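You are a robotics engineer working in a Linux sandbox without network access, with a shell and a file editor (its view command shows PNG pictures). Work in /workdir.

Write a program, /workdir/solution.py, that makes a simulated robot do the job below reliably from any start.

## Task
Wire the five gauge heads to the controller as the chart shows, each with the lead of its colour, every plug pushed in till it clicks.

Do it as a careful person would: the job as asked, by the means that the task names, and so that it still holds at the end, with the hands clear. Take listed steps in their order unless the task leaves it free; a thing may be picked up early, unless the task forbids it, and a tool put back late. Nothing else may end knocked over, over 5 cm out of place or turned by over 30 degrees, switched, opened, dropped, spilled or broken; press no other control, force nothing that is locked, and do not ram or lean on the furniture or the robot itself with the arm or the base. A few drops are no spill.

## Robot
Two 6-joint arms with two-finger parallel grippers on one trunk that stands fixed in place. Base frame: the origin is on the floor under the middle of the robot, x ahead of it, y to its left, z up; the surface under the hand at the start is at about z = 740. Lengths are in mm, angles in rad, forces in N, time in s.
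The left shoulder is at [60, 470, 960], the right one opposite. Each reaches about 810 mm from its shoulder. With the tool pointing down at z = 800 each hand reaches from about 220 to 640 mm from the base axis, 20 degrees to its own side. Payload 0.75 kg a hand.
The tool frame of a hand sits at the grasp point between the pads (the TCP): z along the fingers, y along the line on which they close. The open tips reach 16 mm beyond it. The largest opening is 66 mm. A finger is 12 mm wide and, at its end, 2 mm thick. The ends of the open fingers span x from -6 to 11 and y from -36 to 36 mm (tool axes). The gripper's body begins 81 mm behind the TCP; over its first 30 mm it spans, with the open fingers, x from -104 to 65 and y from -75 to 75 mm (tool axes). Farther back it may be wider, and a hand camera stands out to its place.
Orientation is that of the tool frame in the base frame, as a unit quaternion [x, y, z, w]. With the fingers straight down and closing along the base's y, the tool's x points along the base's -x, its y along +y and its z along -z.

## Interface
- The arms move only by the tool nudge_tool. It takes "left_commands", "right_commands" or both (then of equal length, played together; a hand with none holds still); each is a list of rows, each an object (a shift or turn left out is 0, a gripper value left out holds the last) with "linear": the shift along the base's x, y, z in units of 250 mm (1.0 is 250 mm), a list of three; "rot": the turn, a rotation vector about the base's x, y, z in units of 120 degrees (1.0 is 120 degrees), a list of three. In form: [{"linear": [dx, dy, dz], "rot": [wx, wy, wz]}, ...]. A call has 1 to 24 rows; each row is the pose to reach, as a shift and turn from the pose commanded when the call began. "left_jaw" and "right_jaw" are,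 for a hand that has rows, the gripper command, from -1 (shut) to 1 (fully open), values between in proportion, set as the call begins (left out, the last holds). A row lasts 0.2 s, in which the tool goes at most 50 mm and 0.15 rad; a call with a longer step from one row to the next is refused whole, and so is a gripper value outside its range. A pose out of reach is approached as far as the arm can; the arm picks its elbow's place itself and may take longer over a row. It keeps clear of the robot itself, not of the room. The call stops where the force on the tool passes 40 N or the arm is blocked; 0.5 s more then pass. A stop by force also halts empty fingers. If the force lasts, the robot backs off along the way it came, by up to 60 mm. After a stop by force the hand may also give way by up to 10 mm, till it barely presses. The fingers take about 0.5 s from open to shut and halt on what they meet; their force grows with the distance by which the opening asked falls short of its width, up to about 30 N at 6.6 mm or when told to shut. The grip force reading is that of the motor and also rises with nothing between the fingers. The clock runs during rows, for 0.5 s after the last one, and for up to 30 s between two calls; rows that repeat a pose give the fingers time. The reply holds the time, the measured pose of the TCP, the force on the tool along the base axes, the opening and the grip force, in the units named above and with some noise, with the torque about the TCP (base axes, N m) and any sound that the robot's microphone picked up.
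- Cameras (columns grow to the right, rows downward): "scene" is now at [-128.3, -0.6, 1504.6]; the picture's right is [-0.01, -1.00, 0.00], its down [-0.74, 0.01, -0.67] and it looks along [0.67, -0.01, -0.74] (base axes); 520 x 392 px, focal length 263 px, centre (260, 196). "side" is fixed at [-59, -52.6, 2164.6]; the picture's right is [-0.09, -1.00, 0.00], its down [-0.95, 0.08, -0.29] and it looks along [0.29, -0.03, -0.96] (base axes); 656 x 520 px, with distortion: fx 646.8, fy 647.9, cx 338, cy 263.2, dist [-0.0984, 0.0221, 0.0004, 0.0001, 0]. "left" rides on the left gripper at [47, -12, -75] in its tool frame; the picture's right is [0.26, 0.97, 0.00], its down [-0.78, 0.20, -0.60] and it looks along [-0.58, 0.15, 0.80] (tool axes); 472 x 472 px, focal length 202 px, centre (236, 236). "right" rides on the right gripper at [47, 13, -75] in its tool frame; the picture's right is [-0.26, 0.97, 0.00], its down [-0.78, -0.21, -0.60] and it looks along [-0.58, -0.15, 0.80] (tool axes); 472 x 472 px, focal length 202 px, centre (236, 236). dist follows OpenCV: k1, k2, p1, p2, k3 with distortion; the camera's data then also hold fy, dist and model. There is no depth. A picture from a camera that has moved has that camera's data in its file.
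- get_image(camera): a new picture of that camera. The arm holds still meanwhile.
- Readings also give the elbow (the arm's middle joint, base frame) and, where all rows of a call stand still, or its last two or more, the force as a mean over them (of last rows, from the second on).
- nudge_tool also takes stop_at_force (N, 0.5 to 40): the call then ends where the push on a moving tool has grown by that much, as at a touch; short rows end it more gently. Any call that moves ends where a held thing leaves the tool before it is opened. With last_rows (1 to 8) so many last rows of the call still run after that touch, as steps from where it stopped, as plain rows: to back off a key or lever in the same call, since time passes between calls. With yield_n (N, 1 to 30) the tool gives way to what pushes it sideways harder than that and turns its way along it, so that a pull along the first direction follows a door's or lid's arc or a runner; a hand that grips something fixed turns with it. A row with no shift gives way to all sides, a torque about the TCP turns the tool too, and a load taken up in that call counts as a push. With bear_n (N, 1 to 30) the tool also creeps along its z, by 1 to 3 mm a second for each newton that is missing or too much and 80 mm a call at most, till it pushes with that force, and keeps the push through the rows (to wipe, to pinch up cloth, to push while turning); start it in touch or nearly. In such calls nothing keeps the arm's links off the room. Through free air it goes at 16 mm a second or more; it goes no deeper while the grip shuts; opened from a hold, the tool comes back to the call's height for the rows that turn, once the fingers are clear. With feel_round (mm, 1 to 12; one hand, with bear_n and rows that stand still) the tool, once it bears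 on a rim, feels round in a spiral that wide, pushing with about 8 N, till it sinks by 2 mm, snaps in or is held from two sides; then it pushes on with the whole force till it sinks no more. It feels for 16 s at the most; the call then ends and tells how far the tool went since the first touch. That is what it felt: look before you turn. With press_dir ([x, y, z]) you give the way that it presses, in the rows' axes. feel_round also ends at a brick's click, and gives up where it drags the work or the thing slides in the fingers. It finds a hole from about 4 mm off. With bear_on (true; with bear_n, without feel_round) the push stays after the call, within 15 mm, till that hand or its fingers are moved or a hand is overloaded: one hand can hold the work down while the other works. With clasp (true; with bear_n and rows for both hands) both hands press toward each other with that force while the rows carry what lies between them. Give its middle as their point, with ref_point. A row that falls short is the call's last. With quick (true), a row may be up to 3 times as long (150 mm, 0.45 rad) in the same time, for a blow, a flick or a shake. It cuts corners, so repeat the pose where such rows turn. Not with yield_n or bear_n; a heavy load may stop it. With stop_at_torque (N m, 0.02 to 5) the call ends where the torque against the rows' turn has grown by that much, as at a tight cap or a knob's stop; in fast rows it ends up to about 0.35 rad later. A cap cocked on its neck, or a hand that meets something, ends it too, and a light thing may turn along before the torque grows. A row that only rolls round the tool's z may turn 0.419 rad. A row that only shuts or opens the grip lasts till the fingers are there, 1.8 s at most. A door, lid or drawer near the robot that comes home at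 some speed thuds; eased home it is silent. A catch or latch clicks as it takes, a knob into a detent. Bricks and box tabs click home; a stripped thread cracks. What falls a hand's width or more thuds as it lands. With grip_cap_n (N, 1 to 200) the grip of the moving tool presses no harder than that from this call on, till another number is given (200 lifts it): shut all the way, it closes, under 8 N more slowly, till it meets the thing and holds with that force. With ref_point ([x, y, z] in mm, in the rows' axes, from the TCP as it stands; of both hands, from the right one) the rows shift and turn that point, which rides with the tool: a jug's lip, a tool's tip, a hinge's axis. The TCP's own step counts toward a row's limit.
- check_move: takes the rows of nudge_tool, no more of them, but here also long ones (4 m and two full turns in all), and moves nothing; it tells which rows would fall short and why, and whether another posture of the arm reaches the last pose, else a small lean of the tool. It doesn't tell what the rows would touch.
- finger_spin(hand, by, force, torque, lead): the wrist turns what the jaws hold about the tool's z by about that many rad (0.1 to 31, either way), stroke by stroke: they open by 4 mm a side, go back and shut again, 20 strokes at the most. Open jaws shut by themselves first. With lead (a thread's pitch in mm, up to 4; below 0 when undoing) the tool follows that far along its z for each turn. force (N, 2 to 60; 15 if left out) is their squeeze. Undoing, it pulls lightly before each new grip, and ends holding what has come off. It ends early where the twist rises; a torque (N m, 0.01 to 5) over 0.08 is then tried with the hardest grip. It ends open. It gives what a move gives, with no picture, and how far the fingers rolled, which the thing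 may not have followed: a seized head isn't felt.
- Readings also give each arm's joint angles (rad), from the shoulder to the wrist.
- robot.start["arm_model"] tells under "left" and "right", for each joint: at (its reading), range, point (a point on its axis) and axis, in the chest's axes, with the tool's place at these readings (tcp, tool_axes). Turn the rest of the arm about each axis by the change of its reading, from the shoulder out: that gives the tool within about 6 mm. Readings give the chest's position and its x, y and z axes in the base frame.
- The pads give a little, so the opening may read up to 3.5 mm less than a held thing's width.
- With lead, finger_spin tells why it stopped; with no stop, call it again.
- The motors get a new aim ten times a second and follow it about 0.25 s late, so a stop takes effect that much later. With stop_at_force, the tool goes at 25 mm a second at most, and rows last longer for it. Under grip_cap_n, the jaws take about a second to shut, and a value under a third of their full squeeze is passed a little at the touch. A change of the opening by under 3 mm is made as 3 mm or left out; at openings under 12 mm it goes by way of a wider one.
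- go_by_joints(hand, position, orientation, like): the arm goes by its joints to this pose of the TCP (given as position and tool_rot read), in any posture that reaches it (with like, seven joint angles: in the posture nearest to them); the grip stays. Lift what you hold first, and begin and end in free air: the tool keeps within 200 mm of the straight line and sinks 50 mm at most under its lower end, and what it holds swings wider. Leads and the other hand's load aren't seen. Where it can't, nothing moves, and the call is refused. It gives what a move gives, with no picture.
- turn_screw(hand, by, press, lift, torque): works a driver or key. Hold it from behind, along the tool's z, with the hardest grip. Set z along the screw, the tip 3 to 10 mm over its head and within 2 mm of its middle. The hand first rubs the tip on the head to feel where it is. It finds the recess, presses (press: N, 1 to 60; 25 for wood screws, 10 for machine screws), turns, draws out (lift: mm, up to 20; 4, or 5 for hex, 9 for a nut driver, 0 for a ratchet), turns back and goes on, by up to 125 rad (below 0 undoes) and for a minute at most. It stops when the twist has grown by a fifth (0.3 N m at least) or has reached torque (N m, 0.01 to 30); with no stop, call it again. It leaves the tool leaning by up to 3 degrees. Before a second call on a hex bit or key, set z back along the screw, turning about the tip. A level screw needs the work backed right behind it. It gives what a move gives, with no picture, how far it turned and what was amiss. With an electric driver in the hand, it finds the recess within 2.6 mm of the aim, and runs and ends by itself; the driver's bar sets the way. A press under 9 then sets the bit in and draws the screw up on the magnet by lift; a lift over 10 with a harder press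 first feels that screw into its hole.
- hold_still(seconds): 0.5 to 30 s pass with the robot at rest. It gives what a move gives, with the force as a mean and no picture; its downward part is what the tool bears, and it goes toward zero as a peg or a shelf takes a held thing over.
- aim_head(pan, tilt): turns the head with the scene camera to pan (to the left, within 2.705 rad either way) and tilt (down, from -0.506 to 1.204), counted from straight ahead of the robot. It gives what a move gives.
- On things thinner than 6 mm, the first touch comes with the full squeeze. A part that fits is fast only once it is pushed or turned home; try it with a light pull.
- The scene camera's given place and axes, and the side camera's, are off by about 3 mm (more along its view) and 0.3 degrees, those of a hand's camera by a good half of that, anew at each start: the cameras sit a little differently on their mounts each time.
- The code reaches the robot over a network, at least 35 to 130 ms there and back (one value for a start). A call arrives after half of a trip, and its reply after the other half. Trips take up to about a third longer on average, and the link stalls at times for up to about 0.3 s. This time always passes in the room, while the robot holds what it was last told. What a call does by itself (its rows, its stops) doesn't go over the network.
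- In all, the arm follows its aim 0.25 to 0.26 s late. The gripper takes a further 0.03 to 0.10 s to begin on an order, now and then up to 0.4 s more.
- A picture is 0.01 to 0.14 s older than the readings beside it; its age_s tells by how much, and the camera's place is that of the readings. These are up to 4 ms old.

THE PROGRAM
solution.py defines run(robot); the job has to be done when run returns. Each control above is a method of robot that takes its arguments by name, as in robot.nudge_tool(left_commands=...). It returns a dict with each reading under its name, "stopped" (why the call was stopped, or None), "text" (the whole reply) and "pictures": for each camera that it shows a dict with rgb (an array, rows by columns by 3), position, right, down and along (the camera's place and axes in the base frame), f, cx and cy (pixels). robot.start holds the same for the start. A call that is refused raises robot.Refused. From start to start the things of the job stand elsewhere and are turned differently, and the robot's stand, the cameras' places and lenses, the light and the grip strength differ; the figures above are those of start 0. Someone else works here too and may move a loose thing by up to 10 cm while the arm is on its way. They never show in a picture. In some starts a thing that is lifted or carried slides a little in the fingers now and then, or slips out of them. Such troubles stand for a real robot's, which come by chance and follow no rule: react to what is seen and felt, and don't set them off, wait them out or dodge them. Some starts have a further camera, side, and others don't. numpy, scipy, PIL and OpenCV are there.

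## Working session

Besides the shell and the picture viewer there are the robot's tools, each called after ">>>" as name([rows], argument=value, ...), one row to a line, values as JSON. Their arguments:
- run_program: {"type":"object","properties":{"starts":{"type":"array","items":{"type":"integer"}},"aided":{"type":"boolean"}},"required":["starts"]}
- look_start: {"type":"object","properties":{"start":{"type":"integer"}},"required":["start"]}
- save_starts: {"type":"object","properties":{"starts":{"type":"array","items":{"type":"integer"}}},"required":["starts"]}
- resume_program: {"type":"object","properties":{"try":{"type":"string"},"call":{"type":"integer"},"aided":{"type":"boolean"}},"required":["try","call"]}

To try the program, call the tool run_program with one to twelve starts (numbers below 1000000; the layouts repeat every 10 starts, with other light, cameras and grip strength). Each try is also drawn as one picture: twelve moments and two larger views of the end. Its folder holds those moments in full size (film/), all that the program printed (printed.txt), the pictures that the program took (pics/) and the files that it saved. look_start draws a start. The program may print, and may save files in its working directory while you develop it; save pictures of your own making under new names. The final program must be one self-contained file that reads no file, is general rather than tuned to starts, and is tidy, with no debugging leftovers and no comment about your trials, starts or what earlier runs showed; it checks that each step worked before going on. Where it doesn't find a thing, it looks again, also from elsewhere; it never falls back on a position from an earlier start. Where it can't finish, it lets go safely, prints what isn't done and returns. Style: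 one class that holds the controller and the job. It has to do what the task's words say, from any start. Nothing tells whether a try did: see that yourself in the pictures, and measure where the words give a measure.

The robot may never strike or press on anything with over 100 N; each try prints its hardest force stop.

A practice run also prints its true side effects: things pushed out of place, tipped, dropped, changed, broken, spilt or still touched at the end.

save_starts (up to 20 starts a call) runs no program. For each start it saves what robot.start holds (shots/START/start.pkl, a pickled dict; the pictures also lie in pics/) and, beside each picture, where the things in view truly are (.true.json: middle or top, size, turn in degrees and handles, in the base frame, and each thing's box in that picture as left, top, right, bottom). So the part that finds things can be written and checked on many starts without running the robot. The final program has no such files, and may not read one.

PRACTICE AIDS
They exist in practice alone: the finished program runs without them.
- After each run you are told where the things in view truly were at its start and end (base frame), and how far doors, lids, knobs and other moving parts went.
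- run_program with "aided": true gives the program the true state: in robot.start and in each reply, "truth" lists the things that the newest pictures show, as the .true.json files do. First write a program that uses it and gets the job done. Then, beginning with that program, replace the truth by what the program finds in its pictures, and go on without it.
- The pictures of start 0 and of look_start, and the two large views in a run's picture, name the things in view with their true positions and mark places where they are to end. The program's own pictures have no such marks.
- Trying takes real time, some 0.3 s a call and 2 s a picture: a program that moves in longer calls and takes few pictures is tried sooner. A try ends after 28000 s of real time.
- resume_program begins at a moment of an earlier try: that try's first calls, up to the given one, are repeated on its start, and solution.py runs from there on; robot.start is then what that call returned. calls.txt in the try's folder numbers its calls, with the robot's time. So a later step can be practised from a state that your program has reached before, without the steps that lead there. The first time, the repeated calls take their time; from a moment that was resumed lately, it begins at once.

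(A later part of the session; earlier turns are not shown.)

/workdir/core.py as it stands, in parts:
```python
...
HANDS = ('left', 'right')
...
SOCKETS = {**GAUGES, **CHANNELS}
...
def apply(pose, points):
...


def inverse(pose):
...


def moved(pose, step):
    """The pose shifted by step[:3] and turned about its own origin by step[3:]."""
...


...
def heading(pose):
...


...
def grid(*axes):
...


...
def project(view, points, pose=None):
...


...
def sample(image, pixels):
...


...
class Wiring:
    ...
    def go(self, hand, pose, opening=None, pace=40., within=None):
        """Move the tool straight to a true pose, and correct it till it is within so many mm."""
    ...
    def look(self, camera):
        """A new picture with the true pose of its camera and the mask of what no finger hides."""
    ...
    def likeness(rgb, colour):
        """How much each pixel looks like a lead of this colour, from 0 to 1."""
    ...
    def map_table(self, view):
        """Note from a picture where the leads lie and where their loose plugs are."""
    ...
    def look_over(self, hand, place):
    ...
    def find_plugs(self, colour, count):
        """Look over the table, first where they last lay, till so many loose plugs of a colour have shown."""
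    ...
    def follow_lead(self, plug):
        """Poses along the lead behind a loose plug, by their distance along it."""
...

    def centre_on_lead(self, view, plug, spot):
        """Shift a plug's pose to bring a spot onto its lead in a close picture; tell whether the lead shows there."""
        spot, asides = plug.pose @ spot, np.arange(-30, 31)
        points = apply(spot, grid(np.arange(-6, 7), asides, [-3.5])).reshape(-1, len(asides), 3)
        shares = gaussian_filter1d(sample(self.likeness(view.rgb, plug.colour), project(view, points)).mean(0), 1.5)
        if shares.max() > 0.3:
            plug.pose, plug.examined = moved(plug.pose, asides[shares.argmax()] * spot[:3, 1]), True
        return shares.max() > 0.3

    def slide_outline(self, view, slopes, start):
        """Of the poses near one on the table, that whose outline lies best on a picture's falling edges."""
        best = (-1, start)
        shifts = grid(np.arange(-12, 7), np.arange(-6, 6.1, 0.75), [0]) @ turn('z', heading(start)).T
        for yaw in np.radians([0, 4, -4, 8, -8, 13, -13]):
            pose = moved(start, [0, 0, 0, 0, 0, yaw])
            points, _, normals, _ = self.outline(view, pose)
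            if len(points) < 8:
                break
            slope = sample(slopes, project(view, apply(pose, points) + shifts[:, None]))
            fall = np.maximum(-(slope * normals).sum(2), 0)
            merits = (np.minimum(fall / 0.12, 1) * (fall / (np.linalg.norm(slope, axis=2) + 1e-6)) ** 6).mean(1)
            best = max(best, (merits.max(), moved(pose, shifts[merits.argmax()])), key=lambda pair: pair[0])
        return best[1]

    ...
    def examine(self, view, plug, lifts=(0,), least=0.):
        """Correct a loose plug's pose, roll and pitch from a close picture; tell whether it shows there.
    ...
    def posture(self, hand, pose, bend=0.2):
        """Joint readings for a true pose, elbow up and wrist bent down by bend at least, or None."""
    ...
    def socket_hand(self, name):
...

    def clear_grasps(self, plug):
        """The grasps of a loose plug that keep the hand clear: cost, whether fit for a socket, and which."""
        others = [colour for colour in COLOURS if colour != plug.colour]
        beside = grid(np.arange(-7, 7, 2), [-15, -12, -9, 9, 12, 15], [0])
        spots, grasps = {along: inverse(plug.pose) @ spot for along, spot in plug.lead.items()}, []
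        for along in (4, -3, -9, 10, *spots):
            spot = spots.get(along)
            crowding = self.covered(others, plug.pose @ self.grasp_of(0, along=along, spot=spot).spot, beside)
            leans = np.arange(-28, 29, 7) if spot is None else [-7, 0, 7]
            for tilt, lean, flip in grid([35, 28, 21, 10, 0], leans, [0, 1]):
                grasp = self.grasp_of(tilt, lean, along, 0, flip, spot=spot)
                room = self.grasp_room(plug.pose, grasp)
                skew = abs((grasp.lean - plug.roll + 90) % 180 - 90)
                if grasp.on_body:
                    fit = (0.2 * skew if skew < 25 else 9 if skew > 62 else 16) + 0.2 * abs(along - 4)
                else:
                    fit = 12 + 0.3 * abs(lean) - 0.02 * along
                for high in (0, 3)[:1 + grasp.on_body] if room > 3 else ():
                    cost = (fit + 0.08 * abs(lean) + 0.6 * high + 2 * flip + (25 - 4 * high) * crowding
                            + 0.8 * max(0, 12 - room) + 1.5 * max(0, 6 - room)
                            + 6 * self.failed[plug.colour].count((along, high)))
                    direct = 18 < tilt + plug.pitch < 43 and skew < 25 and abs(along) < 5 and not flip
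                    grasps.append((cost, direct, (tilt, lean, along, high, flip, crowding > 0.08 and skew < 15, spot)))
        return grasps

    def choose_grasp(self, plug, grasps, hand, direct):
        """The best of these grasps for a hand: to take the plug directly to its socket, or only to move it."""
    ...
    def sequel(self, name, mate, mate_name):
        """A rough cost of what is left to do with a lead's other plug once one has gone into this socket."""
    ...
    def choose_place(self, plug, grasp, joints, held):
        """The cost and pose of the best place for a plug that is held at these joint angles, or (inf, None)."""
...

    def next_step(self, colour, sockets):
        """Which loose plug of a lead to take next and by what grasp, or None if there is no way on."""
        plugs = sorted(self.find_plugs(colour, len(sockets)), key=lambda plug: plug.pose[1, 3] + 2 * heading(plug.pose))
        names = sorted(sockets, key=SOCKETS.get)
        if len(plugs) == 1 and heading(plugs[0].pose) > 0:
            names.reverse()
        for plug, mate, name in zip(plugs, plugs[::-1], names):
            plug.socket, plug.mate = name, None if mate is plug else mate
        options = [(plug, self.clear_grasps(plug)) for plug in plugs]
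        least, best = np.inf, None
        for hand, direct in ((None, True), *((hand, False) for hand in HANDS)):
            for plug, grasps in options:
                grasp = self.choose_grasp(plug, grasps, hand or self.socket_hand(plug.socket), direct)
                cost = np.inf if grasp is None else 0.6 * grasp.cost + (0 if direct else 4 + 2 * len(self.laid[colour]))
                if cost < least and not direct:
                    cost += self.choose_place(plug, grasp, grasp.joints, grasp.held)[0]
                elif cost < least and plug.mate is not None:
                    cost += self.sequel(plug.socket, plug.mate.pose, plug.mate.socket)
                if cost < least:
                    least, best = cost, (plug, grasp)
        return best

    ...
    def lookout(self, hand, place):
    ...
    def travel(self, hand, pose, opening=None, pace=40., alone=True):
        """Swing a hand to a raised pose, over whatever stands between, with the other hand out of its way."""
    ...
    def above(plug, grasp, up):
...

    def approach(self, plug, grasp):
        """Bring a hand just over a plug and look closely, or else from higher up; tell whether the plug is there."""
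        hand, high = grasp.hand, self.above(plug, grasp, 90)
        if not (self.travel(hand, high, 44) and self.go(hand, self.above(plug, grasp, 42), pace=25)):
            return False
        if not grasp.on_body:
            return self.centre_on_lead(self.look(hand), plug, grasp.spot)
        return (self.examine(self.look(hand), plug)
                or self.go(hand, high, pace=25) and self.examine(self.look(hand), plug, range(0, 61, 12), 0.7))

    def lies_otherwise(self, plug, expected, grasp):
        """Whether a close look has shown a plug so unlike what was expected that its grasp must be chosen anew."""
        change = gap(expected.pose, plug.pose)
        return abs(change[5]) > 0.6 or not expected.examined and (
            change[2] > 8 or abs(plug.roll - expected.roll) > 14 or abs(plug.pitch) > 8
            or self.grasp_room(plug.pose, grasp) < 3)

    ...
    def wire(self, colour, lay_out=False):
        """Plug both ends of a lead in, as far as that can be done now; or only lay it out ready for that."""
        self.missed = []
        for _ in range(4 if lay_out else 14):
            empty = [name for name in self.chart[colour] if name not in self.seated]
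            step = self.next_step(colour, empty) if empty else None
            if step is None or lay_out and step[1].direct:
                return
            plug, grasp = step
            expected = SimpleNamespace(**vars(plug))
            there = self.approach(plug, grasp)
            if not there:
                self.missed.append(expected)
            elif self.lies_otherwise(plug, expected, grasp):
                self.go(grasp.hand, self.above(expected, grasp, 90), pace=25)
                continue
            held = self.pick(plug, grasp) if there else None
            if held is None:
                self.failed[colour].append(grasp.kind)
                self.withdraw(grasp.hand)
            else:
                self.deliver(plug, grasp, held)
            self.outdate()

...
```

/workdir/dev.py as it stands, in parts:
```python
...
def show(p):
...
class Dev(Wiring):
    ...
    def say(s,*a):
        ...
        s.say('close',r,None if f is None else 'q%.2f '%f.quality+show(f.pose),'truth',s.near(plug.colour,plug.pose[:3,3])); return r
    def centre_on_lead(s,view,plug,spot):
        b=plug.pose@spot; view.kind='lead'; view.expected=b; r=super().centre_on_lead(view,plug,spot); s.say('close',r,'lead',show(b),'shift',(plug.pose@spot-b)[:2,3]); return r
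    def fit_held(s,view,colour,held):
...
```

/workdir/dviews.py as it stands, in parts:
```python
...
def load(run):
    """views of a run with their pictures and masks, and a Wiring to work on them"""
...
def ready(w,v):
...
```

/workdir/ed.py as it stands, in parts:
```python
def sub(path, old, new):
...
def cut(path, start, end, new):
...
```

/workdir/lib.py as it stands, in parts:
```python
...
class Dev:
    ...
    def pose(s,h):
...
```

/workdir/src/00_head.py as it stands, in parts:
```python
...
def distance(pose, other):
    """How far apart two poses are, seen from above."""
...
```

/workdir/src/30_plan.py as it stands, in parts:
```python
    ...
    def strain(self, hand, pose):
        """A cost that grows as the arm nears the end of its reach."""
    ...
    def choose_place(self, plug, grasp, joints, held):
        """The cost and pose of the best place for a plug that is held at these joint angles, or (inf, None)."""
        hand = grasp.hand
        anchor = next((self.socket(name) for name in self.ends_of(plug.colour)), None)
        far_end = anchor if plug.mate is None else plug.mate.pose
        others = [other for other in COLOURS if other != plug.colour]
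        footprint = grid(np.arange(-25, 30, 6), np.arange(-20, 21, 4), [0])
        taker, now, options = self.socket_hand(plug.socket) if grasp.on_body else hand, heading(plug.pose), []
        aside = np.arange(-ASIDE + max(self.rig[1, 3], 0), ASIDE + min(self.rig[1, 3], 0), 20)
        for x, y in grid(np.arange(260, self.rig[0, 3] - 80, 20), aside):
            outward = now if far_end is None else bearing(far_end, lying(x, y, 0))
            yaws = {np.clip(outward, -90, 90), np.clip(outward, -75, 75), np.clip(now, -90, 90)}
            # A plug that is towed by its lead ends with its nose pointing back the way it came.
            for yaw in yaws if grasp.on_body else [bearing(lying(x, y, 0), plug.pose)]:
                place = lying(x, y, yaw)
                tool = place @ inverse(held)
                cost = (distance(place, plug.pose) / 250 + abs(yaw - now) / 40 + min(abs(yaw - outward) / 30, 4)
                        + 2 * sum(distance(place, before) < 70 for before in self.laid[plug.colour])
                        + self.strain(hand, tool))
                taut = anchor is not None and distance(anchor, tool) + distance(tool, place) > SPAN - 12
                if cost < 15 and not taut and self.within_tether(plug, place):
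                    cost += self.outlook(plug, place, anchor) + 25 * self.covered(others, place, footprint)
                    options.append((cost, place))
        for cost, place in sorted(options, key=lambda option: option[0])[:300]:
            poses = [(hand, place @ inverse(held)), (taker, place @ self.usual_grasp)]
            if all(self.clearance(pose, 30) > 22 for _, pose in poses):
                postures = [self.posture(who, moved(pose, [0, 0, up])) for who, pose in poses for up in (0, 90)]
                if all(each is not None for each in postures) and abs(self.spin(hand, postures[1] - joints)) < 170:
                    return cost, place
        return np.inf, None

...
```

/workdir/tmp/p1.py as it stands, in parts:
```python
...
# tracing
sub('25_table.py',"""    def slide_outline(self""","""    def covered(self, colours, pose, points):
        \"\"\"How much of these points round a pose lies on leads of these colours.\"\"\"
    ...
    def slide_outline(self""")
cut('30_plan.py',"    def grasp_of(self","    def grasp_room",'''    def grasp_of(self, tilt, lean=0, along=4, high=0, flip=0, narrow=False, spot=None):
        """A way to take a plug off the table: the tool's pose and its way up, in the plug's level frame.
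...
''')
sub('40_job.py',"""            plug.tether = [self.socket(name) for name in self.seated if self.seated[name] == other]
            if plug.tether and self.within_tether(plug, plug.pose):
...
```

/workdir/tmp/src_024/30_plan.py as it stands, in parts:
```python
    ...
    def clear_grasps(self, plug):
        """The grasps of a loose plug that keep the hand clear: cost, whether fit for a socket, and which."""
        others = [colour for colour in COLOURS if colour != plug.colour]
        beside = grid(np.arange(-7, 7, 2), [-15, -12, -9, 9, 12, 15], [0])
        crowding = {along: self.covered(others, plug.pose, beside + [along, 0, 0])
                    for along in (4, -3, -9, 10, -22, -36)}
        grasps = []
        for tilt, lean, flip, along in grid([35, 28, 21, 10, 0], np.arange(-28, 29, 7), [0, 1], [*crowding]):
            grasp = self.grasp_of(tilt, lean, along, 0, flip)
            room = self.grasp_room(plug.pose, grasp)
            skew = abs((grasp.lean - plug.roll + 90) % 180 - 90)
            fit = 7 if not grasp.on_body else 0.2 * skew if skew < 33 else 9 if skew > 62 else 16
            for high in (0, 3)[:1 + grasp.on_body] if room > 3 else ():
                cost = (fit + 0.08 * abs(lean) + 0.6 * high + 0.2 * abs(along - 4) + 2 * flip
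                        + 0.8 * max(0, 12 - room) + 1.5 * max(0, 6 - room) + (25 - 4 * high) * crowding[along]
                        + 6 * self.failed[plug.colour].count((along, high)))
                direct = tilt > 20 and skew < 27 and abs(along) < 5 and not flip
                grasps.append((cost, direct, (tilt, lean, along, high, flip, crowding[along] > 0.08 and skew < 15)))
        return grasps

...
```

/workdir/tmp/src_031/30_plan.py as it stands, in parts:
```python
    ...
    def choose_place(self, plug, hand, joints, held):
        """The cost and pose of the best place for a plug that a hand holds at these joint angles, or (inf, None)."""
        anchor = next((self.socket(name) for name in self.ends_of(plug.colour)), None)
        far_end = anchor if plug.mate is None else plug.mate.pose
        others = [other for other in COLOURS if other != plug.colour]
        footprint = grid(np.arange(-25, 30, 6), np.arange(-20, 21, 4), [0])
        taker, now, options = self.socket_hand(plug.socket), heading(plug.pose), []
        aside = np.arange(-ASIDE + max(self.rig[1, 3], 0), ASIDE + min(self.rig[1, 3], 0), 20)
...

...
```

```bash
cd /workdir && cat > tmp/p2.py <<'EOF'
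from ed import *
cut('25_table.py','    def centre_on_lead','    def slide_outline','''    def look_at_lead(self, plug):
        """Look straight down on the lead behind a loose plug, and follow it anew."""
        x, y, _ = apply(plug.pose, [-90, 0, 0])
        self.look_over('left' if y > 0 else 'right', (np.clip(x, 290, self.rig[0, 3] - 60), abs(y), 930, 0, 0))
        plug.lead = self.follow_lead(plug)

    def centre_on_lead(self, views, plug, grasp):
        """Shift a grasp onto the lead, which may hang in the air, by pictures from two sides; tell whether it shows."""
        shifts = grid([0], np.arange(-30, 31), np.arange(0, 60, 2))
        points = apply(plug.pose @ grasp.spot, shifts[:, None] + grid(np.arange(-6, 7), [0], [-4.5]))
        shown = [sample(self.likeness(view.rgb, plug.colour), project(view, points)).mean(1) for view in views]
        shares = gaussian_filter1d(np.min(shown, 0).reshape(61, -1), 1.5, 0).ravel() - shifts[:, 2] / 600
        _, aside, up = shifts[shares.argmax()]
        grasp.pose = moved(grasp.pose, grasp.spot[:3, :3] @ [0, aside, max(0, up - 6)])
        return shares.max() > 0.3

''')
sub('30_plan.py','''    def clear_grasps(self, plug):
        """The grasps of a loose plug that keep the hand clear: cost, whether fit for a socket, and which."""
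''','''    def clear_grasps(self, plug, alongs):
        """The grasps so far along a loose plug that keep the hand clear: cost, whether fit for a socket, and which."""
''')
sub('30_plan.py','''        spots, grasps = {along: inverse(plug.pose) @ spot for along, spot in plug.lead.items()}, []
        for along in (4, -3, -9, 10, *spots):
            spot = spots.get(along)
''','''        grasps = []
        for along in alongs:
            spot = inverse(plug.pose) @ plug.lead[along] if along in plug.lead else None
''')
cut('30_plan.py','    def next_step',None,'''    def cheapest_step(self, options):
        """Of these loose plugs, each with some grasps, the plug and grasp that promise the least trouble, or None."""
        least, best = np.inf, None
        for hand, direct in ((None, True), *((hand, False) for hand in HANDS)):
            for plug, grasps in options:
                grasp = self.choose_grasp(plug, grasps, hand or self.socket_hand(plug.socket), direct)
                moving = 0 if direct else 4 + 2 * len(self.laid[plug.colour])
                cost = np.inf if grasp is None else 0.6 * grasp.cost + moving
                if cost < least and not direct:
                    cost += self.choose_place(plug, grasp, grasp.joints, grasp.held)[0]
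                elif cost < least and plug.mate is not None:
                    cost += self.sequel(plug.socket, plug.mate.pose, plug.mate.socket)
                if cost < least:
                    least, best = cost, (plug, grasp)
        return best

    def next_step(self, colour, sockets):
        """Which loose plug of a lead to take next and by what grasp, or None if there is no way on."""
        plugs = sorted(self.find_plugs(colour, len(sockets)), key=lambda plug: plug.pose[1, 3] + 2 * heading(plug.pose))
        names = sorted(sockets, key=SOCKETS.get)
        if len(plugs) == 1 and heading(plugs[0].pose) > 0:
            names.reverse()
        for plug, mate, name in zip(plugs, plugs[::-1], names):
            plug.socket, plug.mate = name, None if mate is plug else mate
        step = self.cheapest_step([(plug, self.clear_grasps(plug, (4, -3, -9, 10, *plug.lead))) for plug in plugs])
        if step is not None and step[1].on_body:
            return step
        # A plug that can't be taken by its body is towed out by its lead.
        towed = plugs if step is None else step[:1]
        for plug in towed:
            self.look_at_lead(plug)
        options = [(plug, self.clear_grasps(plug, [along])) for plug in towed for along in plug.lead]
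        return self.cheapest_step(options) or step
''')
cut('40_job.py','    def approach','    def lies_otherwise','''    def approach(self, plug, grasp):
        """Bring a hand over a plug or its lead and look closely; tell whether that is there."""
        hand, high = grasp.hand, self.above(plug, grasp, 90)
        if not self.travel(hand, high, 44):
            return False
        if not grasp.on_body:
            sides = [moved(high, aside * high[:3, 1] + [0, 0, 15]) for aside in (30, -30)]
            views = [self.look(hand) for side in sides if self.go(hand, side, pace=25)]
            return (bool(views) and self.centre_on_lead(views, plug, grasp)
                    and self.go(hand, self.above(plug, grasp, 50), pace=25))
        return self.go(hand, self.above(plug, grasp, 42), pace=25) and (
            self.examine(self.look(hand), plug)
            or self.go(hand, high, pace=25) and self.examine(self.look(hand), plug, range(0, 61, 12), 0.7))

''')
sub('40_job.py','elif self.lies_otherwise(plug, expected, grasp):','elif grasp.on_body and self.lies_otherwise(plug, expected, grasp):')
sub('dev.py','''    def centre_on_lead(s,view,plug,spot):
        b=plug.pose@spot; view.kind='lead'; view.expected=b; r=super().centre_on_lead(view,plug,spot); s.say('close',r,'lead',show(b),'shift',(plug.pose@spot-b)[:2,3]); return r''',
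'''    def centre_on_lead(s,views,plug,g):
        b=plug.pose@g.pose
        for view in views: view.kind='lead'; view.expected=plug.pose@g.spot
        r=super().centre_on_lead(views,plug,g); s.say('close',r,'lead',len(views),show(b),'shift',(plug.pose@g.pose-b)[:3,3]); return r
    def look_at_lead(s,p):
        super().look_at_lead(p); s.say('LEAD',{a:x[:2,3].round().tolist() for a,x in p.lead.items()})''')
EOF
PYTHONPATH=. python tmp/p2.py && python build.py dev.py e14.py && awk 'length>120' core.py | cut -c1-150; cat > t50.py <<'EOF'
from dviews import *
import sys,time
np.set_printoptions(precision=1,suppress=True,linewidth=200)
chart = {'red': ('A', 'CH2'), 'blue': ('B', 'CH4'), 'yellow': ('C', 'CH1'), 'green': ('D', 'CH5'), 'white': ('E', 'CH3')}
for run,ns,col,names in (('034_start13178',[50,53],'red',['CH2']),('032_start13178',[737,745],'red',['CH2']),('027_start130',range(50,66),'yellow',['CH1']),('028_start138',range(40,66),'red',['CH2']),('029_start138',range(415,424),'blue',['B'])):
    w,V=load(run); w.chart=chart; w.look_over=lambda *a:None
    for v in V:
        if v.n in ns and getattr(v,'kind','')=='survey': ready(w,v); w.map_table(v)
    for k in range(3):
        t=time.time(); st=w.next_step(col,names); t=time.time()-t
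        if st is None: print(run,None); break
        p,g=st
        if k==0: print(run,p.pose[:2,3],'%.0f'%heading(p.pose),{a:s[:2,3].round().tolist() for a,s in p.lead.items()})
        c,pl=w.choose_place(p,g,g.joints,g.held)
        print('  %.0fs'%t,g.hand,g.kind,g.tilt,g.lean,g.flip,'%.1f'%g.cost,'tool',(p.pose@g.pose)[:2,3],'%.0f'%heading(p.pose@g.spot),'->',None if pl is None else ((pl@inverse(g.held))[:2,3],pl[:2,3],round(heading(pl))),'%.1f'%c)
        w.failed[col].append(g.kind)
EOF
python t50.py
```

```text
034_start13178 [520.5  88.3] 82 {-22: [518.0, 67.0], -42: [507.0, 50.0], -62: [496.0, 33.0], -82: [487.0, 15.0], -102: [482.0, -4.0], -122: [474.0, -23.0], -142: [459.0, -36.0], -162: [440.0, -40.0], -182: [422.0, -31.0], -202: [408.0, -17.0], -222: [393.0, -4.0], -242: [377.0, 8.0]}
  2s left (-182, 0) 21 0 0 16.2 tool [417.  -28.2] -28 -> (array([306. , 369.4]), array([420., 220.]), -53) 42.6
  2s left (-202, 0) 21 0 0 16.6 tool [403.2 -13.4] -43 -> (array([293.8, 385.3]), array([420., 220.]), -53) 42.6
  2s left (-162, 0) 28 -7 0 20.8 tool [432.  -40.5] 12 -> (array([317. , 354.9]), array([420., 220.]), -53) 42.6
032_start13178 [517.1  86.9] 76 {-22: [512.0, 65.0], -42: [504.0, 47.0], -62: [493.0, 31.0], -82: [483.0, 13.0], -102: [480.0, -7.0], -122: [470.0, -24.0], -142: [457.0, -39.0], -162: [437.0, -41.0], -182: [419.0, -31.0], -202: [405.0, -17.0], -222: [390.0, -4.0], -242: [375.0, 9.0]}
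  2s left (-182, 0) 21 0 0 16.2 tool [413.9 -28.4] -29 -> (array([309.3, 371.8]), array([420., 220.]), -54) 42.5
  2s left (-202, 0) 10 0 0 16.5 tool [402.6 -15.4] -44 -> (array([299.3, 385.5]), array([420., 220.]), -54) 42.5
  2s left (-162, 0) 35 -7 0 19.9 tool [427.1 -40.4] 6 -> (array([328.2, 384.8]), array([420., 240.]), -58) 42.8
027_start130 [ 532.9 -384.4] -58 {-22: [521.0, -366.0], -42: [510.0, -349.0], -62: [500.0, -332.0], -82: [491.0, -314.0], -102: [481.0, -296.0], -122: [475.0, -277.0], -142: [468.0, -259.0], -162: [460.0, -240.0], -182: [451.0, -223.0], -202: [440.0, -206.0], -222: [428.0, -190.0], -242: [419.0, -172.0]}
  1s right (-182, 0) 28 0 0 16.8 tool [ 447.4 -215.7] -63 -> (array([ 313.9, -138.3]), array([ 440., -280.]), -48) 10.8
  2s right (-202, 0) 10 0 0 16.3 tool [ 438.7 -203.3] -58 -> (array([317.4, -95.9]), array([ 440., -260.]), -53) 11.4
  2s right (-122, 0) 0 7 0 17.8 tool [ 474.  -277.8] -73 -> (array([ 358.9, -188.9]), array([ 440., -280.]), -48) 10.8
028_start138 [488.  -36.4] 32 {-42: [454.0, -61.0], -62: [439.0, -74.0], -82: [423.0, -86.0], -102: [408.0, -100.0], -122: [388.0, -100.0], -142: [371.0, -91.0], -162: [360.0, -74.0], -182: [361.0, -54.0], -202: [366.0, -34.0], -222: [377.0, -18.0], -242: [389.0, -2.0]}
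  2s right (-62, 0) 21 0 0 13.8 tool [434.9 -78.4] 42 -> (array([ 339.2, -110.2]), array([400., -80.]), 26) 12.2
  2s right (-82, 0) 10 0 0 13.6 tool [421.  -88.1] 37 -> (array([296.1,  -7.3]), array([380., -20.]), -9) 13.8
  3s right (-62, 0) 21 0 0 19.8 tool [434.9 -78.4] 42 -> (array([ 339.2, -110.2]), array([400., -80.]), 26) 12.2
029_start138 [508.2 189.8] -56 {-22: [496.0, 208.0], -42: [490.0, 227.0], -62: [488.0, 247.0], -82: [482.0, 266.0], -102: [465.0, 276.0], -122: [445.0, 273.0]}
  1s left (-82, 0) 35 7 0 21.9 tool [477.3 274.4] -71 -> (array([308.9, 208.6]), array([400., 200.]), -5) 15.6
  1s left (-102, 0) 21 0 0 19.8 tool [459.5 279.3] -31 -> (array([312.7, 168.1]), array([420., 180.]), 6) 17.7
  1s left (-122, 0) 21 0 0 15.0 tool [439.  272.2] 9 -> (array([298.8, 119.1]), array([420., 160.]), 19) 20.9
```

```bash
cd /workdir && cp -r src tmp/src_ctx9a && cat > tmp/p3.py <<'EOF'
from ed import *
sub('30_plan.py',"taker, now, options = self.socket_hand(plug.socket) if grasp.on_body else hand, heading(plug.pose), []",
 "taker, now, options = self.socket_hand(plug.socket), heading(plug.pose), []")
sub('30_plan.py',"for x, y in grid(np.arange(260, self.rig[0, 3] - 80, 20), aside):",
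 "for x, y in grid(np.arange(260, self.rig[0, 3] - (80 if grasp.on_body else 40), 20), aside):")
sub('30_plan.py',"""                        + self.strain(hand, tool))
""","""                        + self.strain(hand, tool) + (0 if grasp.on_body else distance(tool, plug.pose @ grasp.spot) / 30))
""")
sub('30_plan.py',"poses = [(hand, place @ inverse(held)), (taker, place @ self.usual_grasp)]","poses = [(hand, place @ inverse(held)), (taker, place @ self.usual_grasp)][:1 + grasp.on_body]")
EOF
PYTHONPATH=. python tmp/p3.py && python build.py dev.py e14.py && python t50.py | cut -c1-200
```

```text
034_start13178 [520.5  88.3] 82 {-22: [518.0, 67.0], -42: [507.0, 50.0], -62: [496.0, 33.0], -82: [487.0, 15.0], -102: [482.0, -4.0], -122: [474.0, -23.0], -142: [459.0, -36.0], -162: [440.0, -40.0], 
  2s right (-162, 0) 10 0 0 15.2 tool [437.1 -40.9] 12 -> (array([296.7,  57.6]), array([460.,  80.]), 8) 41.4
  2s right (-162, 0) 10 0 0 21.2 tool [437.1 -40.9] 12 -> (array([296.7,  57.6]), array([460.,  80.]), 8) 41.4
  2s right (-162, 0) 10 0 0 27.2 tool [437.1 -40.9] 12 -> (array([296.7,  57.6]), array([460.,  80.]), 8) 41.4
032_start13178 [517.1  86.9] 76 {-22: [512.0, 65.0], -42: [504.0, 47.0], -62: [493.0, 31.0], -82: [483.0, 13.0], -102: [480.0, -7.0], -122: [470.0, -24.0], -142: [457.0, -39.0], -162: [437.0, -41.0], 
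  2s right (-162, 0) 10 0 0 15.2 tool [433.8 -41.2] 6 -> (array([296.3,  60.4]), array([460.,  80.]), 7) 41.4
  2s right (-162, 0) 10 0 0 21.2 tool [433.8 -41.2] 6 -> (array([296.3,  60.4]), array([460.,  80.]), 7) 41.4
  2s right (-162, 0) 10 0 0 27.2 tool [433.8 -41.2] 6 -> (array([296.3,  60.4]), array([460.,  80.]), 7) 41.4
027_start130 [ 532.9 -384.4] -58 {-22: [521.0, -366.0], -42: [510.0, -349.0], -62: [500.0, -332.0], -82: [491.0, -314.0], -102: [481.0, -296.0], -122: [475.0, -277.0], -142: [468.0, -259.0], -162: [46
  2s right (-82, 0) 10 7 0 19.7 tool [ 487.8 -312.4] -63 -> (array([ 387.5, -295.9]), array([ 460., -340.]), -31) 14.1
  2s right (-122, 0) 0 7 0 17.8 tool [ 474.  -277.8] -73 -> (array([ 368.6, -239.2]), array([ 460., -320.]), -41) 15.5
  2s right (-182, 0) 28 0 0 16.8 tool [ 447.4 -215.7] -63 -> (array([ 313.9, -138.3]), array([ 440., -280.]), -48) 16.2
028_start138 [488.  -36.4] 32 {-42: [454.0, -61.0], -62: [439.0, -74.0], -82: [423.0, -86.0], -102: [408.0, -100.0], -122: [388.0, -100.0], -142: [371.0, -91.0], -162: [360.0, -74.0], -182: [361.0, -5
  3s right (-62, 0) 21 0 0 13.8 tool [434.9 -78.4] 42 -> (array([ 362.8, -116.7]), array([420., -80.]), 33) 15.1
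  3s right (-82, 0) 10 0 0 13.6 tool [421.  -88.1] 37 -> (array([318., -82.]), array([400., -60.]), 15) 18.0
  2s right (-62, 0) 21 0 0 19.8 tool [434.9 -78.4] 42 -> (array([ 362.8, -116.7]), array([420., -80.]), 33) 15.1
029_start138 [508.2 189.8] -56 {-22: [496.0, 208.0], -42: [490.0, 227.0], -62: [488.0, 247.0], -82: [482.0, 266.0], -102: [465.0, 276.0], -122: [445.0, 273.0]}
  1s left (-122, 0) 21 0 0 15.0 tool [439.  272.2] 9 -> (array([313.4, 161.8]), array([440., 180.]), 8) 25.0
  1s left (-82, 0) 35 7 0 21.9 tool [477.3 274.4] -71 -> (array([329.1, 210.5]), array([420., 200.]), -7) 21.2
  1s left (-102, 0) 21 0 0 19.8 tool [459.5 279.3] -31 -> (array([333.3, 215.9]), array([440., 200.]), -8) 22.6
```

>>> resume_program(try="032_start13178", call=734, aided=true)

```text
start 13178: the program ran to its end; ended at 1172 s after 256 calls; force stops 5, the hardest at 40 N; side effects: none; picture: runs/035_start13178/film.png
truly, at the start (base frame, mm): red gauge lead middle [415.0, -61.0, 748.0]; red gauge plug middle [470.0, 206.0, 747.0], turned -1.0 degrees; red gauge plug middle [336.0, -326.0, 749.0], turned 166.0 degrees; blue gauge lead middle [264.0, -78.0, 744.0]; blue gauge plug middle [306.0, 194.0, 747.0], turned -6.0 degrees; blue gauge plug middle [254.0, -351.0, 747.0], turned -175.0 degrees; yellow gauge lead middle [424.0, 50.0, 743.0]; yellow gauge plug middle [420.0, 325.0, 747.0], turned 0.0 degrees; yellow gauge plug middle [426.0, -224.0, 747.0], turned 174.0 degrees; green gauge lead middle [356.0, 55.0, 743.0]; green gauge plug middle [354.0, 332.0, 747.0], turned 0.0 degrees; green gauge plug middle [356.0, -222.0, 747.0], turned 179.0 degrees; white gauge lead middle [270.0, -54.0, 743.0]; white gauge plug middle [267.0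, 218.0, 747.0], turned -5.0 degrees; white gauge plug middle [291.0, -325.0, 747.0], turned 175.0 degrees
truly, at the end (base frame, mm): red gauge lead middle [380.0, 96.0, 765.0]; red gauge plug middle [502.0, 250.0, 795.0], turned -89.0 degrees; red gauge plug middle [502.0, -18.0, 795.0], turned -90.0 degrees; blue gauge lead middle [373.0, 39.0, 765.0]; blue gauge plug middle [502.0, 180.0, 795.0], turned -90.0 degrees; blue gauge plug middle [502.0, -102.0, 795.0], turned -90.0 degrees; yellow gauge lead middle [370.0, 102.0, 763.0]; yellow gauge plug middle [503.0, 110.0, 795.0], turned -90.0 degrees; yellow gauge plug middle [502.0, 23.0, 795.0], turned -88.0 degrees; green gauge lead middle [360.0, -177.0, 764.0]; green gauge plug middle [502.0, -144.0, 795.0], turned -90.0 degrees; green gauge plug middle [502.0, -230.0, 795.0], turned -90.0 degrees; white gauge lead middle [366.0, -183.0, 769.0]; white gauge plug middle [502.0, -61.0, 795.0], turned -89.0 degrees; white gauge plug middle [502.0, -300.0, 795.0], turned -90.0 degrees; box file middle [756.0, 570.0, 920.0], turned -90.0 degrees
10 10
```

```bash
cd /workdir; bash sm.sh 035_start13178; grep -v -e option -e 'place' -e '] rig' runs/035_start13178/log.txt | cut -c1-220 | sed -n 4,90p
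```

```text
65:rCH2(520,89,81)m l-7 a-102 >(420,20) 90:rCH2(411,1,37)d notseen 99:rCH2(410,15,43)d a-3 >(360,-180) 128:rCH2(364,-180,-81)d 133:rCH2(363,-176,-81)d S S S miss S S * miss 
[53 t928 r87] survey left [460. 116. 928.] r(520,89,81|1.13)
[56 t933 r93] survey left [459. 402. 936.] r(520,89,81|1.13)
[59 t937 r101] survey right [ 379. -117.  985.] r(520,89,81|1.13)
[62 t941 r108] survey right [ 459. -117.  930.] r(520,89,81|1.13)
[65 t947 r116] survey right [ 459. -402.  936.] r(520,89,81|1.13)
[65 t947 r117] TRAVEL FAILED right [456.1  -0.4 930. ] [180.   0. 180.] None
[65 t947 r117] LEAD {-22: [517.0, 67.0], -42: [506.0, 50.0], -82: [475.0, 28.0], -102: [463.0, 12.0], -122: [445.0, 3.0], -142: [425.0, 6.0], -162: [408.0, 16.0], -182: [390.0, 26.0], -202: [372.0, 35.0], -222: [361.0, 5
[65 t947 r118] PLAN red CH2 (520,89,81 r0) right move tilt 28 lean -7 along -102 high 0 flip 0 open 19 cost 17.6
[72 t957 r131] close True lead 2 [456.8   7.2 759.4] [-124.9   27.8 -172.1] shift [ 3.13 -2.5  42.  ]
[79 t966 r147] grip right 0 -> 2.8 at [459.    5.3 801.3] F [-2.1, -3.9, 4.7]
[84 t974 r177] grip right 30 -> 29.8 at [329.6 -42.  760.5] F [-2.5, -4.5, -0.7]
[84 t974 r177] LAID red [420.  20. 747.] [34.5  0.   0. ]
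[90 t983 r192] survey left [461. 112. 941.] r(411,1,37|1.07)
[90 t983 r193] PLAN red CH2 (411,1,37 r0) right direct tilt 35 lean 0 along 4 high 0 flip 0 open 28 cost 0.0
[95 t994 r205] close False q0.12 [416.4  14.3 758.5] [-108.6   28.    24.5] truth [(array([411.1,  13.2, 779. ]), 43.0, 105, [765.0, 792.0])]
[98 t998 r220] close True q0.89 [410.4  15.3 780.1] [42.9 -9.9  2.6] truth [(array([411.1,  13.2, 779. ]), 43.0, 105, [765.0, 792.0])]
[99 t1009 r231] PLAN red CH2 (410,15,43 r3) right direct tilt 35 lean 0 along -3 high 0 flip 0 open 23 cost 6.6
[103 t1013 r236] close True q0.89 [409.7  15.2 780.3] [42.5 -8.9  1.1] truth [(array([411.1,  13.2, 779. ]), 43.0, 105, [765.0, 792.0])]
[109 t1021 r245] grip right 0 -> 14.9 at [399.4   5.2 786.7] F [0.3, 1.8, 3.5]
[112 t1023 r256] held q0.75 tip [-6.4 -0.1 -3. ] tilt 21.2 yaxis [ 0.02  1.   -0.  ] w 14.9
[116 t1028 r271] held q0.81 tip [-9.1  0.7  0.5] tilt 13.5 yaxis [ 0.    1.   -0.03] w 14.9
[123 t1038 r306] grip right 30 -> 29.8 at [ 361.5 -166.3  766. ] F [3.8, 4.8, -0.4]
[123 t1038 r306] LAID red [ 360. -180.  747.] [-90.   0.   0.]
[128 t1045 r318] survey right [ 380. -114.  985.] r(364,-180,-81|1.25)
[128 t1045 r319] PLAN red CH2 (364,-180,-81 r0) right direct tilt 35 lean 0 along 4 high 0 flip 0 open 28 cost 0.0
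[132 t1055 r329] close True q0.87 [ 362.8 -175.6  752.5] [-81.2  13.9   0.9] truth [(array([ 361.6, -180.4,  750. ]), -81.0, 77, [737.0, 763.0])]
[133 t1056 r331] PLAN red CH2 (363,-176,-81 r1) right direct tilt 21 lean 0 along 4 high 0 flip 0 open 28 cost 0.2
[137 t1061 r337] close True q0.86 [ 363.  -176.3  752.6] [-81.   13.5   0.4] truth [(array([ 361.6, -180.4,  750. ]), -81.0, 77, [737.0, 763.0])]
[143 t1068 r345] grip right 0 -> 14.9 at [ 363.6 -174.   764. ] F [8.1, 9.0, -0.9]
[146 t1070 r354] held q0.85 tip [ 3.9  0.1 -1.9] tilt 36.0 yaxis [ 0.  1. -0.] w 14.9
[150 t1076 r371] held q0.84 tip [ 5.   0.  -2.3] tilt 36.7 yaxis [-0.01  1.   -0.01] w 14.9
[153 t1078 r377] held q0.92 tip [ 4.2 -0.  -2.3] tilt 33.8 yaxis [ 0.    1.   -0.02] w 14.9
[168 t1090 r403] STOP stopped (right hand): the force on the tool passed its limit at 40 N (the readings are fro [array([368., 411., 980.]), array([490., -15., 807.])]
[170 t1092 r406] STOP stopped (right hand): the force on the tool passed its limit at 40 N (the readings are fro [array([368., 411., 980.]), array([490., -15., 807.])]
[172 t1094 r409] STOP stopped (right hand): the force on the tool passed its limit at 40 N (the readings are fro [array([368., 411., 980.]), array([490., -15., 807.])]
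[173 t1094 r411] MISSED [0.  0.5] -8.4 -5.6 | -2.2(0.1,1.0) -1.7(0.2,0.9) -0.1(0.0,0.9) 0.8(0.3,0.9) 1.9 3.3 3.4 3.9 4.8S 4.9 5.0S 5.2 5.3S 5.2
[177 t1098 r420] held q0.73 tip [ 3.7  0.1 -2.1] tilt 33.4 yaxis [-0.    1.   -0.03] w 14.9
[180 t1101 r427] held q0.80 tip [ 3.8  0.1 -2.1] tilt 33.3 yaxis [ 0.    1.   -0.01] w 14.9
[197 t1115 r457] STOP stopped (right hand): the force on the tool passed its limit at 40 N (the readings are fro [array([368., 411., 979.]), array([491., -15., 808.])]
[201 t1118 r464] STOP stopped (right hand): the force on the tool passed its limit at 40 N (the readings are fro [array([368., 411., 979.]), array([495., -15., 807.])]
[202 t1119 r466] CLICKED [0.  0.5] -5.2 -4.3(-0.0,0.4) | -1.5(0.3,0.9) -1.3(0.3,0.8) 0.1(0.1,0.8) 0.6(0.2,0.9) 3.1 4.5 4.8 4.9 6.0 6.0S 6.0 6.1 9.9! 9.9S 9.8
[203 t1121 r468] grip right 27 -> 26.7 at [494.5 -15.5 807.6] F [1.1, 2.1, -0.8]
[205 t1124 r471] SEATED 10 CH3 CH4 C E B A CH1 D CH5 CH2
[209 t1127 r477] INSPECT white E 1.9 q0.58 [(array([ 499.4, -300. ,  795. ]), 0.0, 91, [787.0, 802.0])]
[213 t1132 r483] grip right 0 -> 14.9 at [ 494.4 -297.8  808. ] F [11.2, 3.2, -2.7]
[221 t1139 r494] MISSED [0. 0.] | 8.8 8.8 8.8 8.9 8.9 9.1 9.2 9.3
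[222 t1141 r497] grip right 27 -> 26.7 at [ 494.9 -297.7  809.2] F [-2.2, -0.9, -0.6]
[226 t1144 r501] INSPECT white E 0.2 q0.94 [(array([ 499.4, -300. ,  795. ]), 0.0, 89, [788.0, 803.0])]
[229 t1147 r503] INSPECT green D 0.3 q0.88 [(array([ 499.4, -230. ,  795. ]), 0.0, 91, [787.0, 802.0])]
[232 t1149 r507] INSPECT green CH5 0.4 q0.99 [(array([ 499.4, -144. ,  795. ]), 0.0, 90, [788.0, 802.0])]
[235 t1151 r510] INSPECT blue CH4 0.2 q0.98 [(array([ 499.4, -102. ,  795. ]), 0.0, 90, [788.0, 802.0])]
[238 t1153 r512] INSPECT white CH3 0.3 q0.93 [(array([499.4, -61. , 795. ]), 1.0, 90, [788.0, 802.0])]
[241 t1155 r516] INSPECT red CH2 -0.3 q0.83 [(array([499.4, -18. , 795. ]), 0.0, 89, [788.0, 803.0])]
[245 t1163 r524] INSPECT yellow CH1 0.5 q1.00 [(array([499.4,  22.9, 795. ]), 2.0, 91, [787.0, 802.0])]
[248 t1165 r527] INSPECT yellow C 0.4 q0.95 [(array([500.4, 110. , 795. ]), 0.0, 90, [788.0, 802.0])]
[251 t1167 r530] INSPECT blue B 0.2 q0.98 [(array([499.4, 180. , 795. ]), 0.0, 90, [788.0, 802.0])]
[254 t1169 r533] INSPECT red A 0.2 q0.93 [(array([499.4, 250. , 795. ]), 1.0, 91, [787.0, 802.0])]
[256 t1172 r535] END {'E': 'white', 'D': 'green', 'CH5': 'green', 'CH4': 'blue', 'CH3': 'white', 'CH2': 'red', 'CH1': 'yellow', 'C': 'yellow', 'B': 'blue', 'A': 'red'}
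```

```bash
cd /workdir && cat > t51.py <<'EOF'
from dviews import *
w,V=load('035_start13178')
for z,yaw,tilt,ymin in ((930,0,0,0),(910,-15,4,60),(920,-15,4,90),(900,-15,4,60)):
    bad=[(h[0],x,y) for h in HANDS for x in (290,350,420,457) for y in (ymin,150,300,450,600,680) if w.posture(h,w.lookout(h,(x,y,z,yaw,tilt)),.1) is None]
    print(z,yaw,tilt,ymin,bad)
EOF
python t51.py
```

```text
930 0 0 0 [('l', 420, 0), ('l', 457, 0), ('r', 420, 0), ('r', 457, 0)]
910 -15 4 60 []
920 -15 4 90 []
900 -15 4 60 []
```

```bash
cd /workdir && cat > tmp/p4.py <<'EOF'
from ed import *
sub('25_table.py',"""        x, y, _ = apply(plug.pose, [-90, 0, 0])
        self.look_over('left' if y > 0 else 'right', (np.clip(x, 290, self.rig[0, 3] - 60), abs(y), 930, 0, 0))
""","""        x, y, _ = np.clip(apply(plug.pose, [-90, 0, 0]), [290, -680, 0], [self.rig[0, 3] - 60, 680, 0])
        self.look_over('left' if y > 0 else 'right', (x, max(abs(y), 60), 910, -15, 4))
""")
sub('30_plan.py',"""                        + self.strain(hand, tool) + (0 if grasp.on_body else distance(tool, plug.pose @ grasp.spot) / 30))
""","""                        + self.strain(hand, tool) + (not grasp.on_body) * distance(tool, plug.pose @ grasp.spot) / 30)
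""")
sub('25_table.py',"""        shifts = grid([0], np.arange(-30, 31), np.arange(0, 60, 2))
""","""        asides = np.arange(-30, 31)
        shifts = grid([0], asides, np.arange(0, 60, 2))
""")
sub('25_table.py',"reshape(61, -1), 1.5, 0)","reshape(len(asides), -1), 1.5, 0)")
EOF
PYTHONPATH=. python tmp/p4.py && python build.py dev.py && awk 'length>120' core.py | cut -c1-150; python unused.py
```

```text
used once: []
swing {'self'}
lookout {'self'}
fit_front {'s'}
gtxt {'s'}
```

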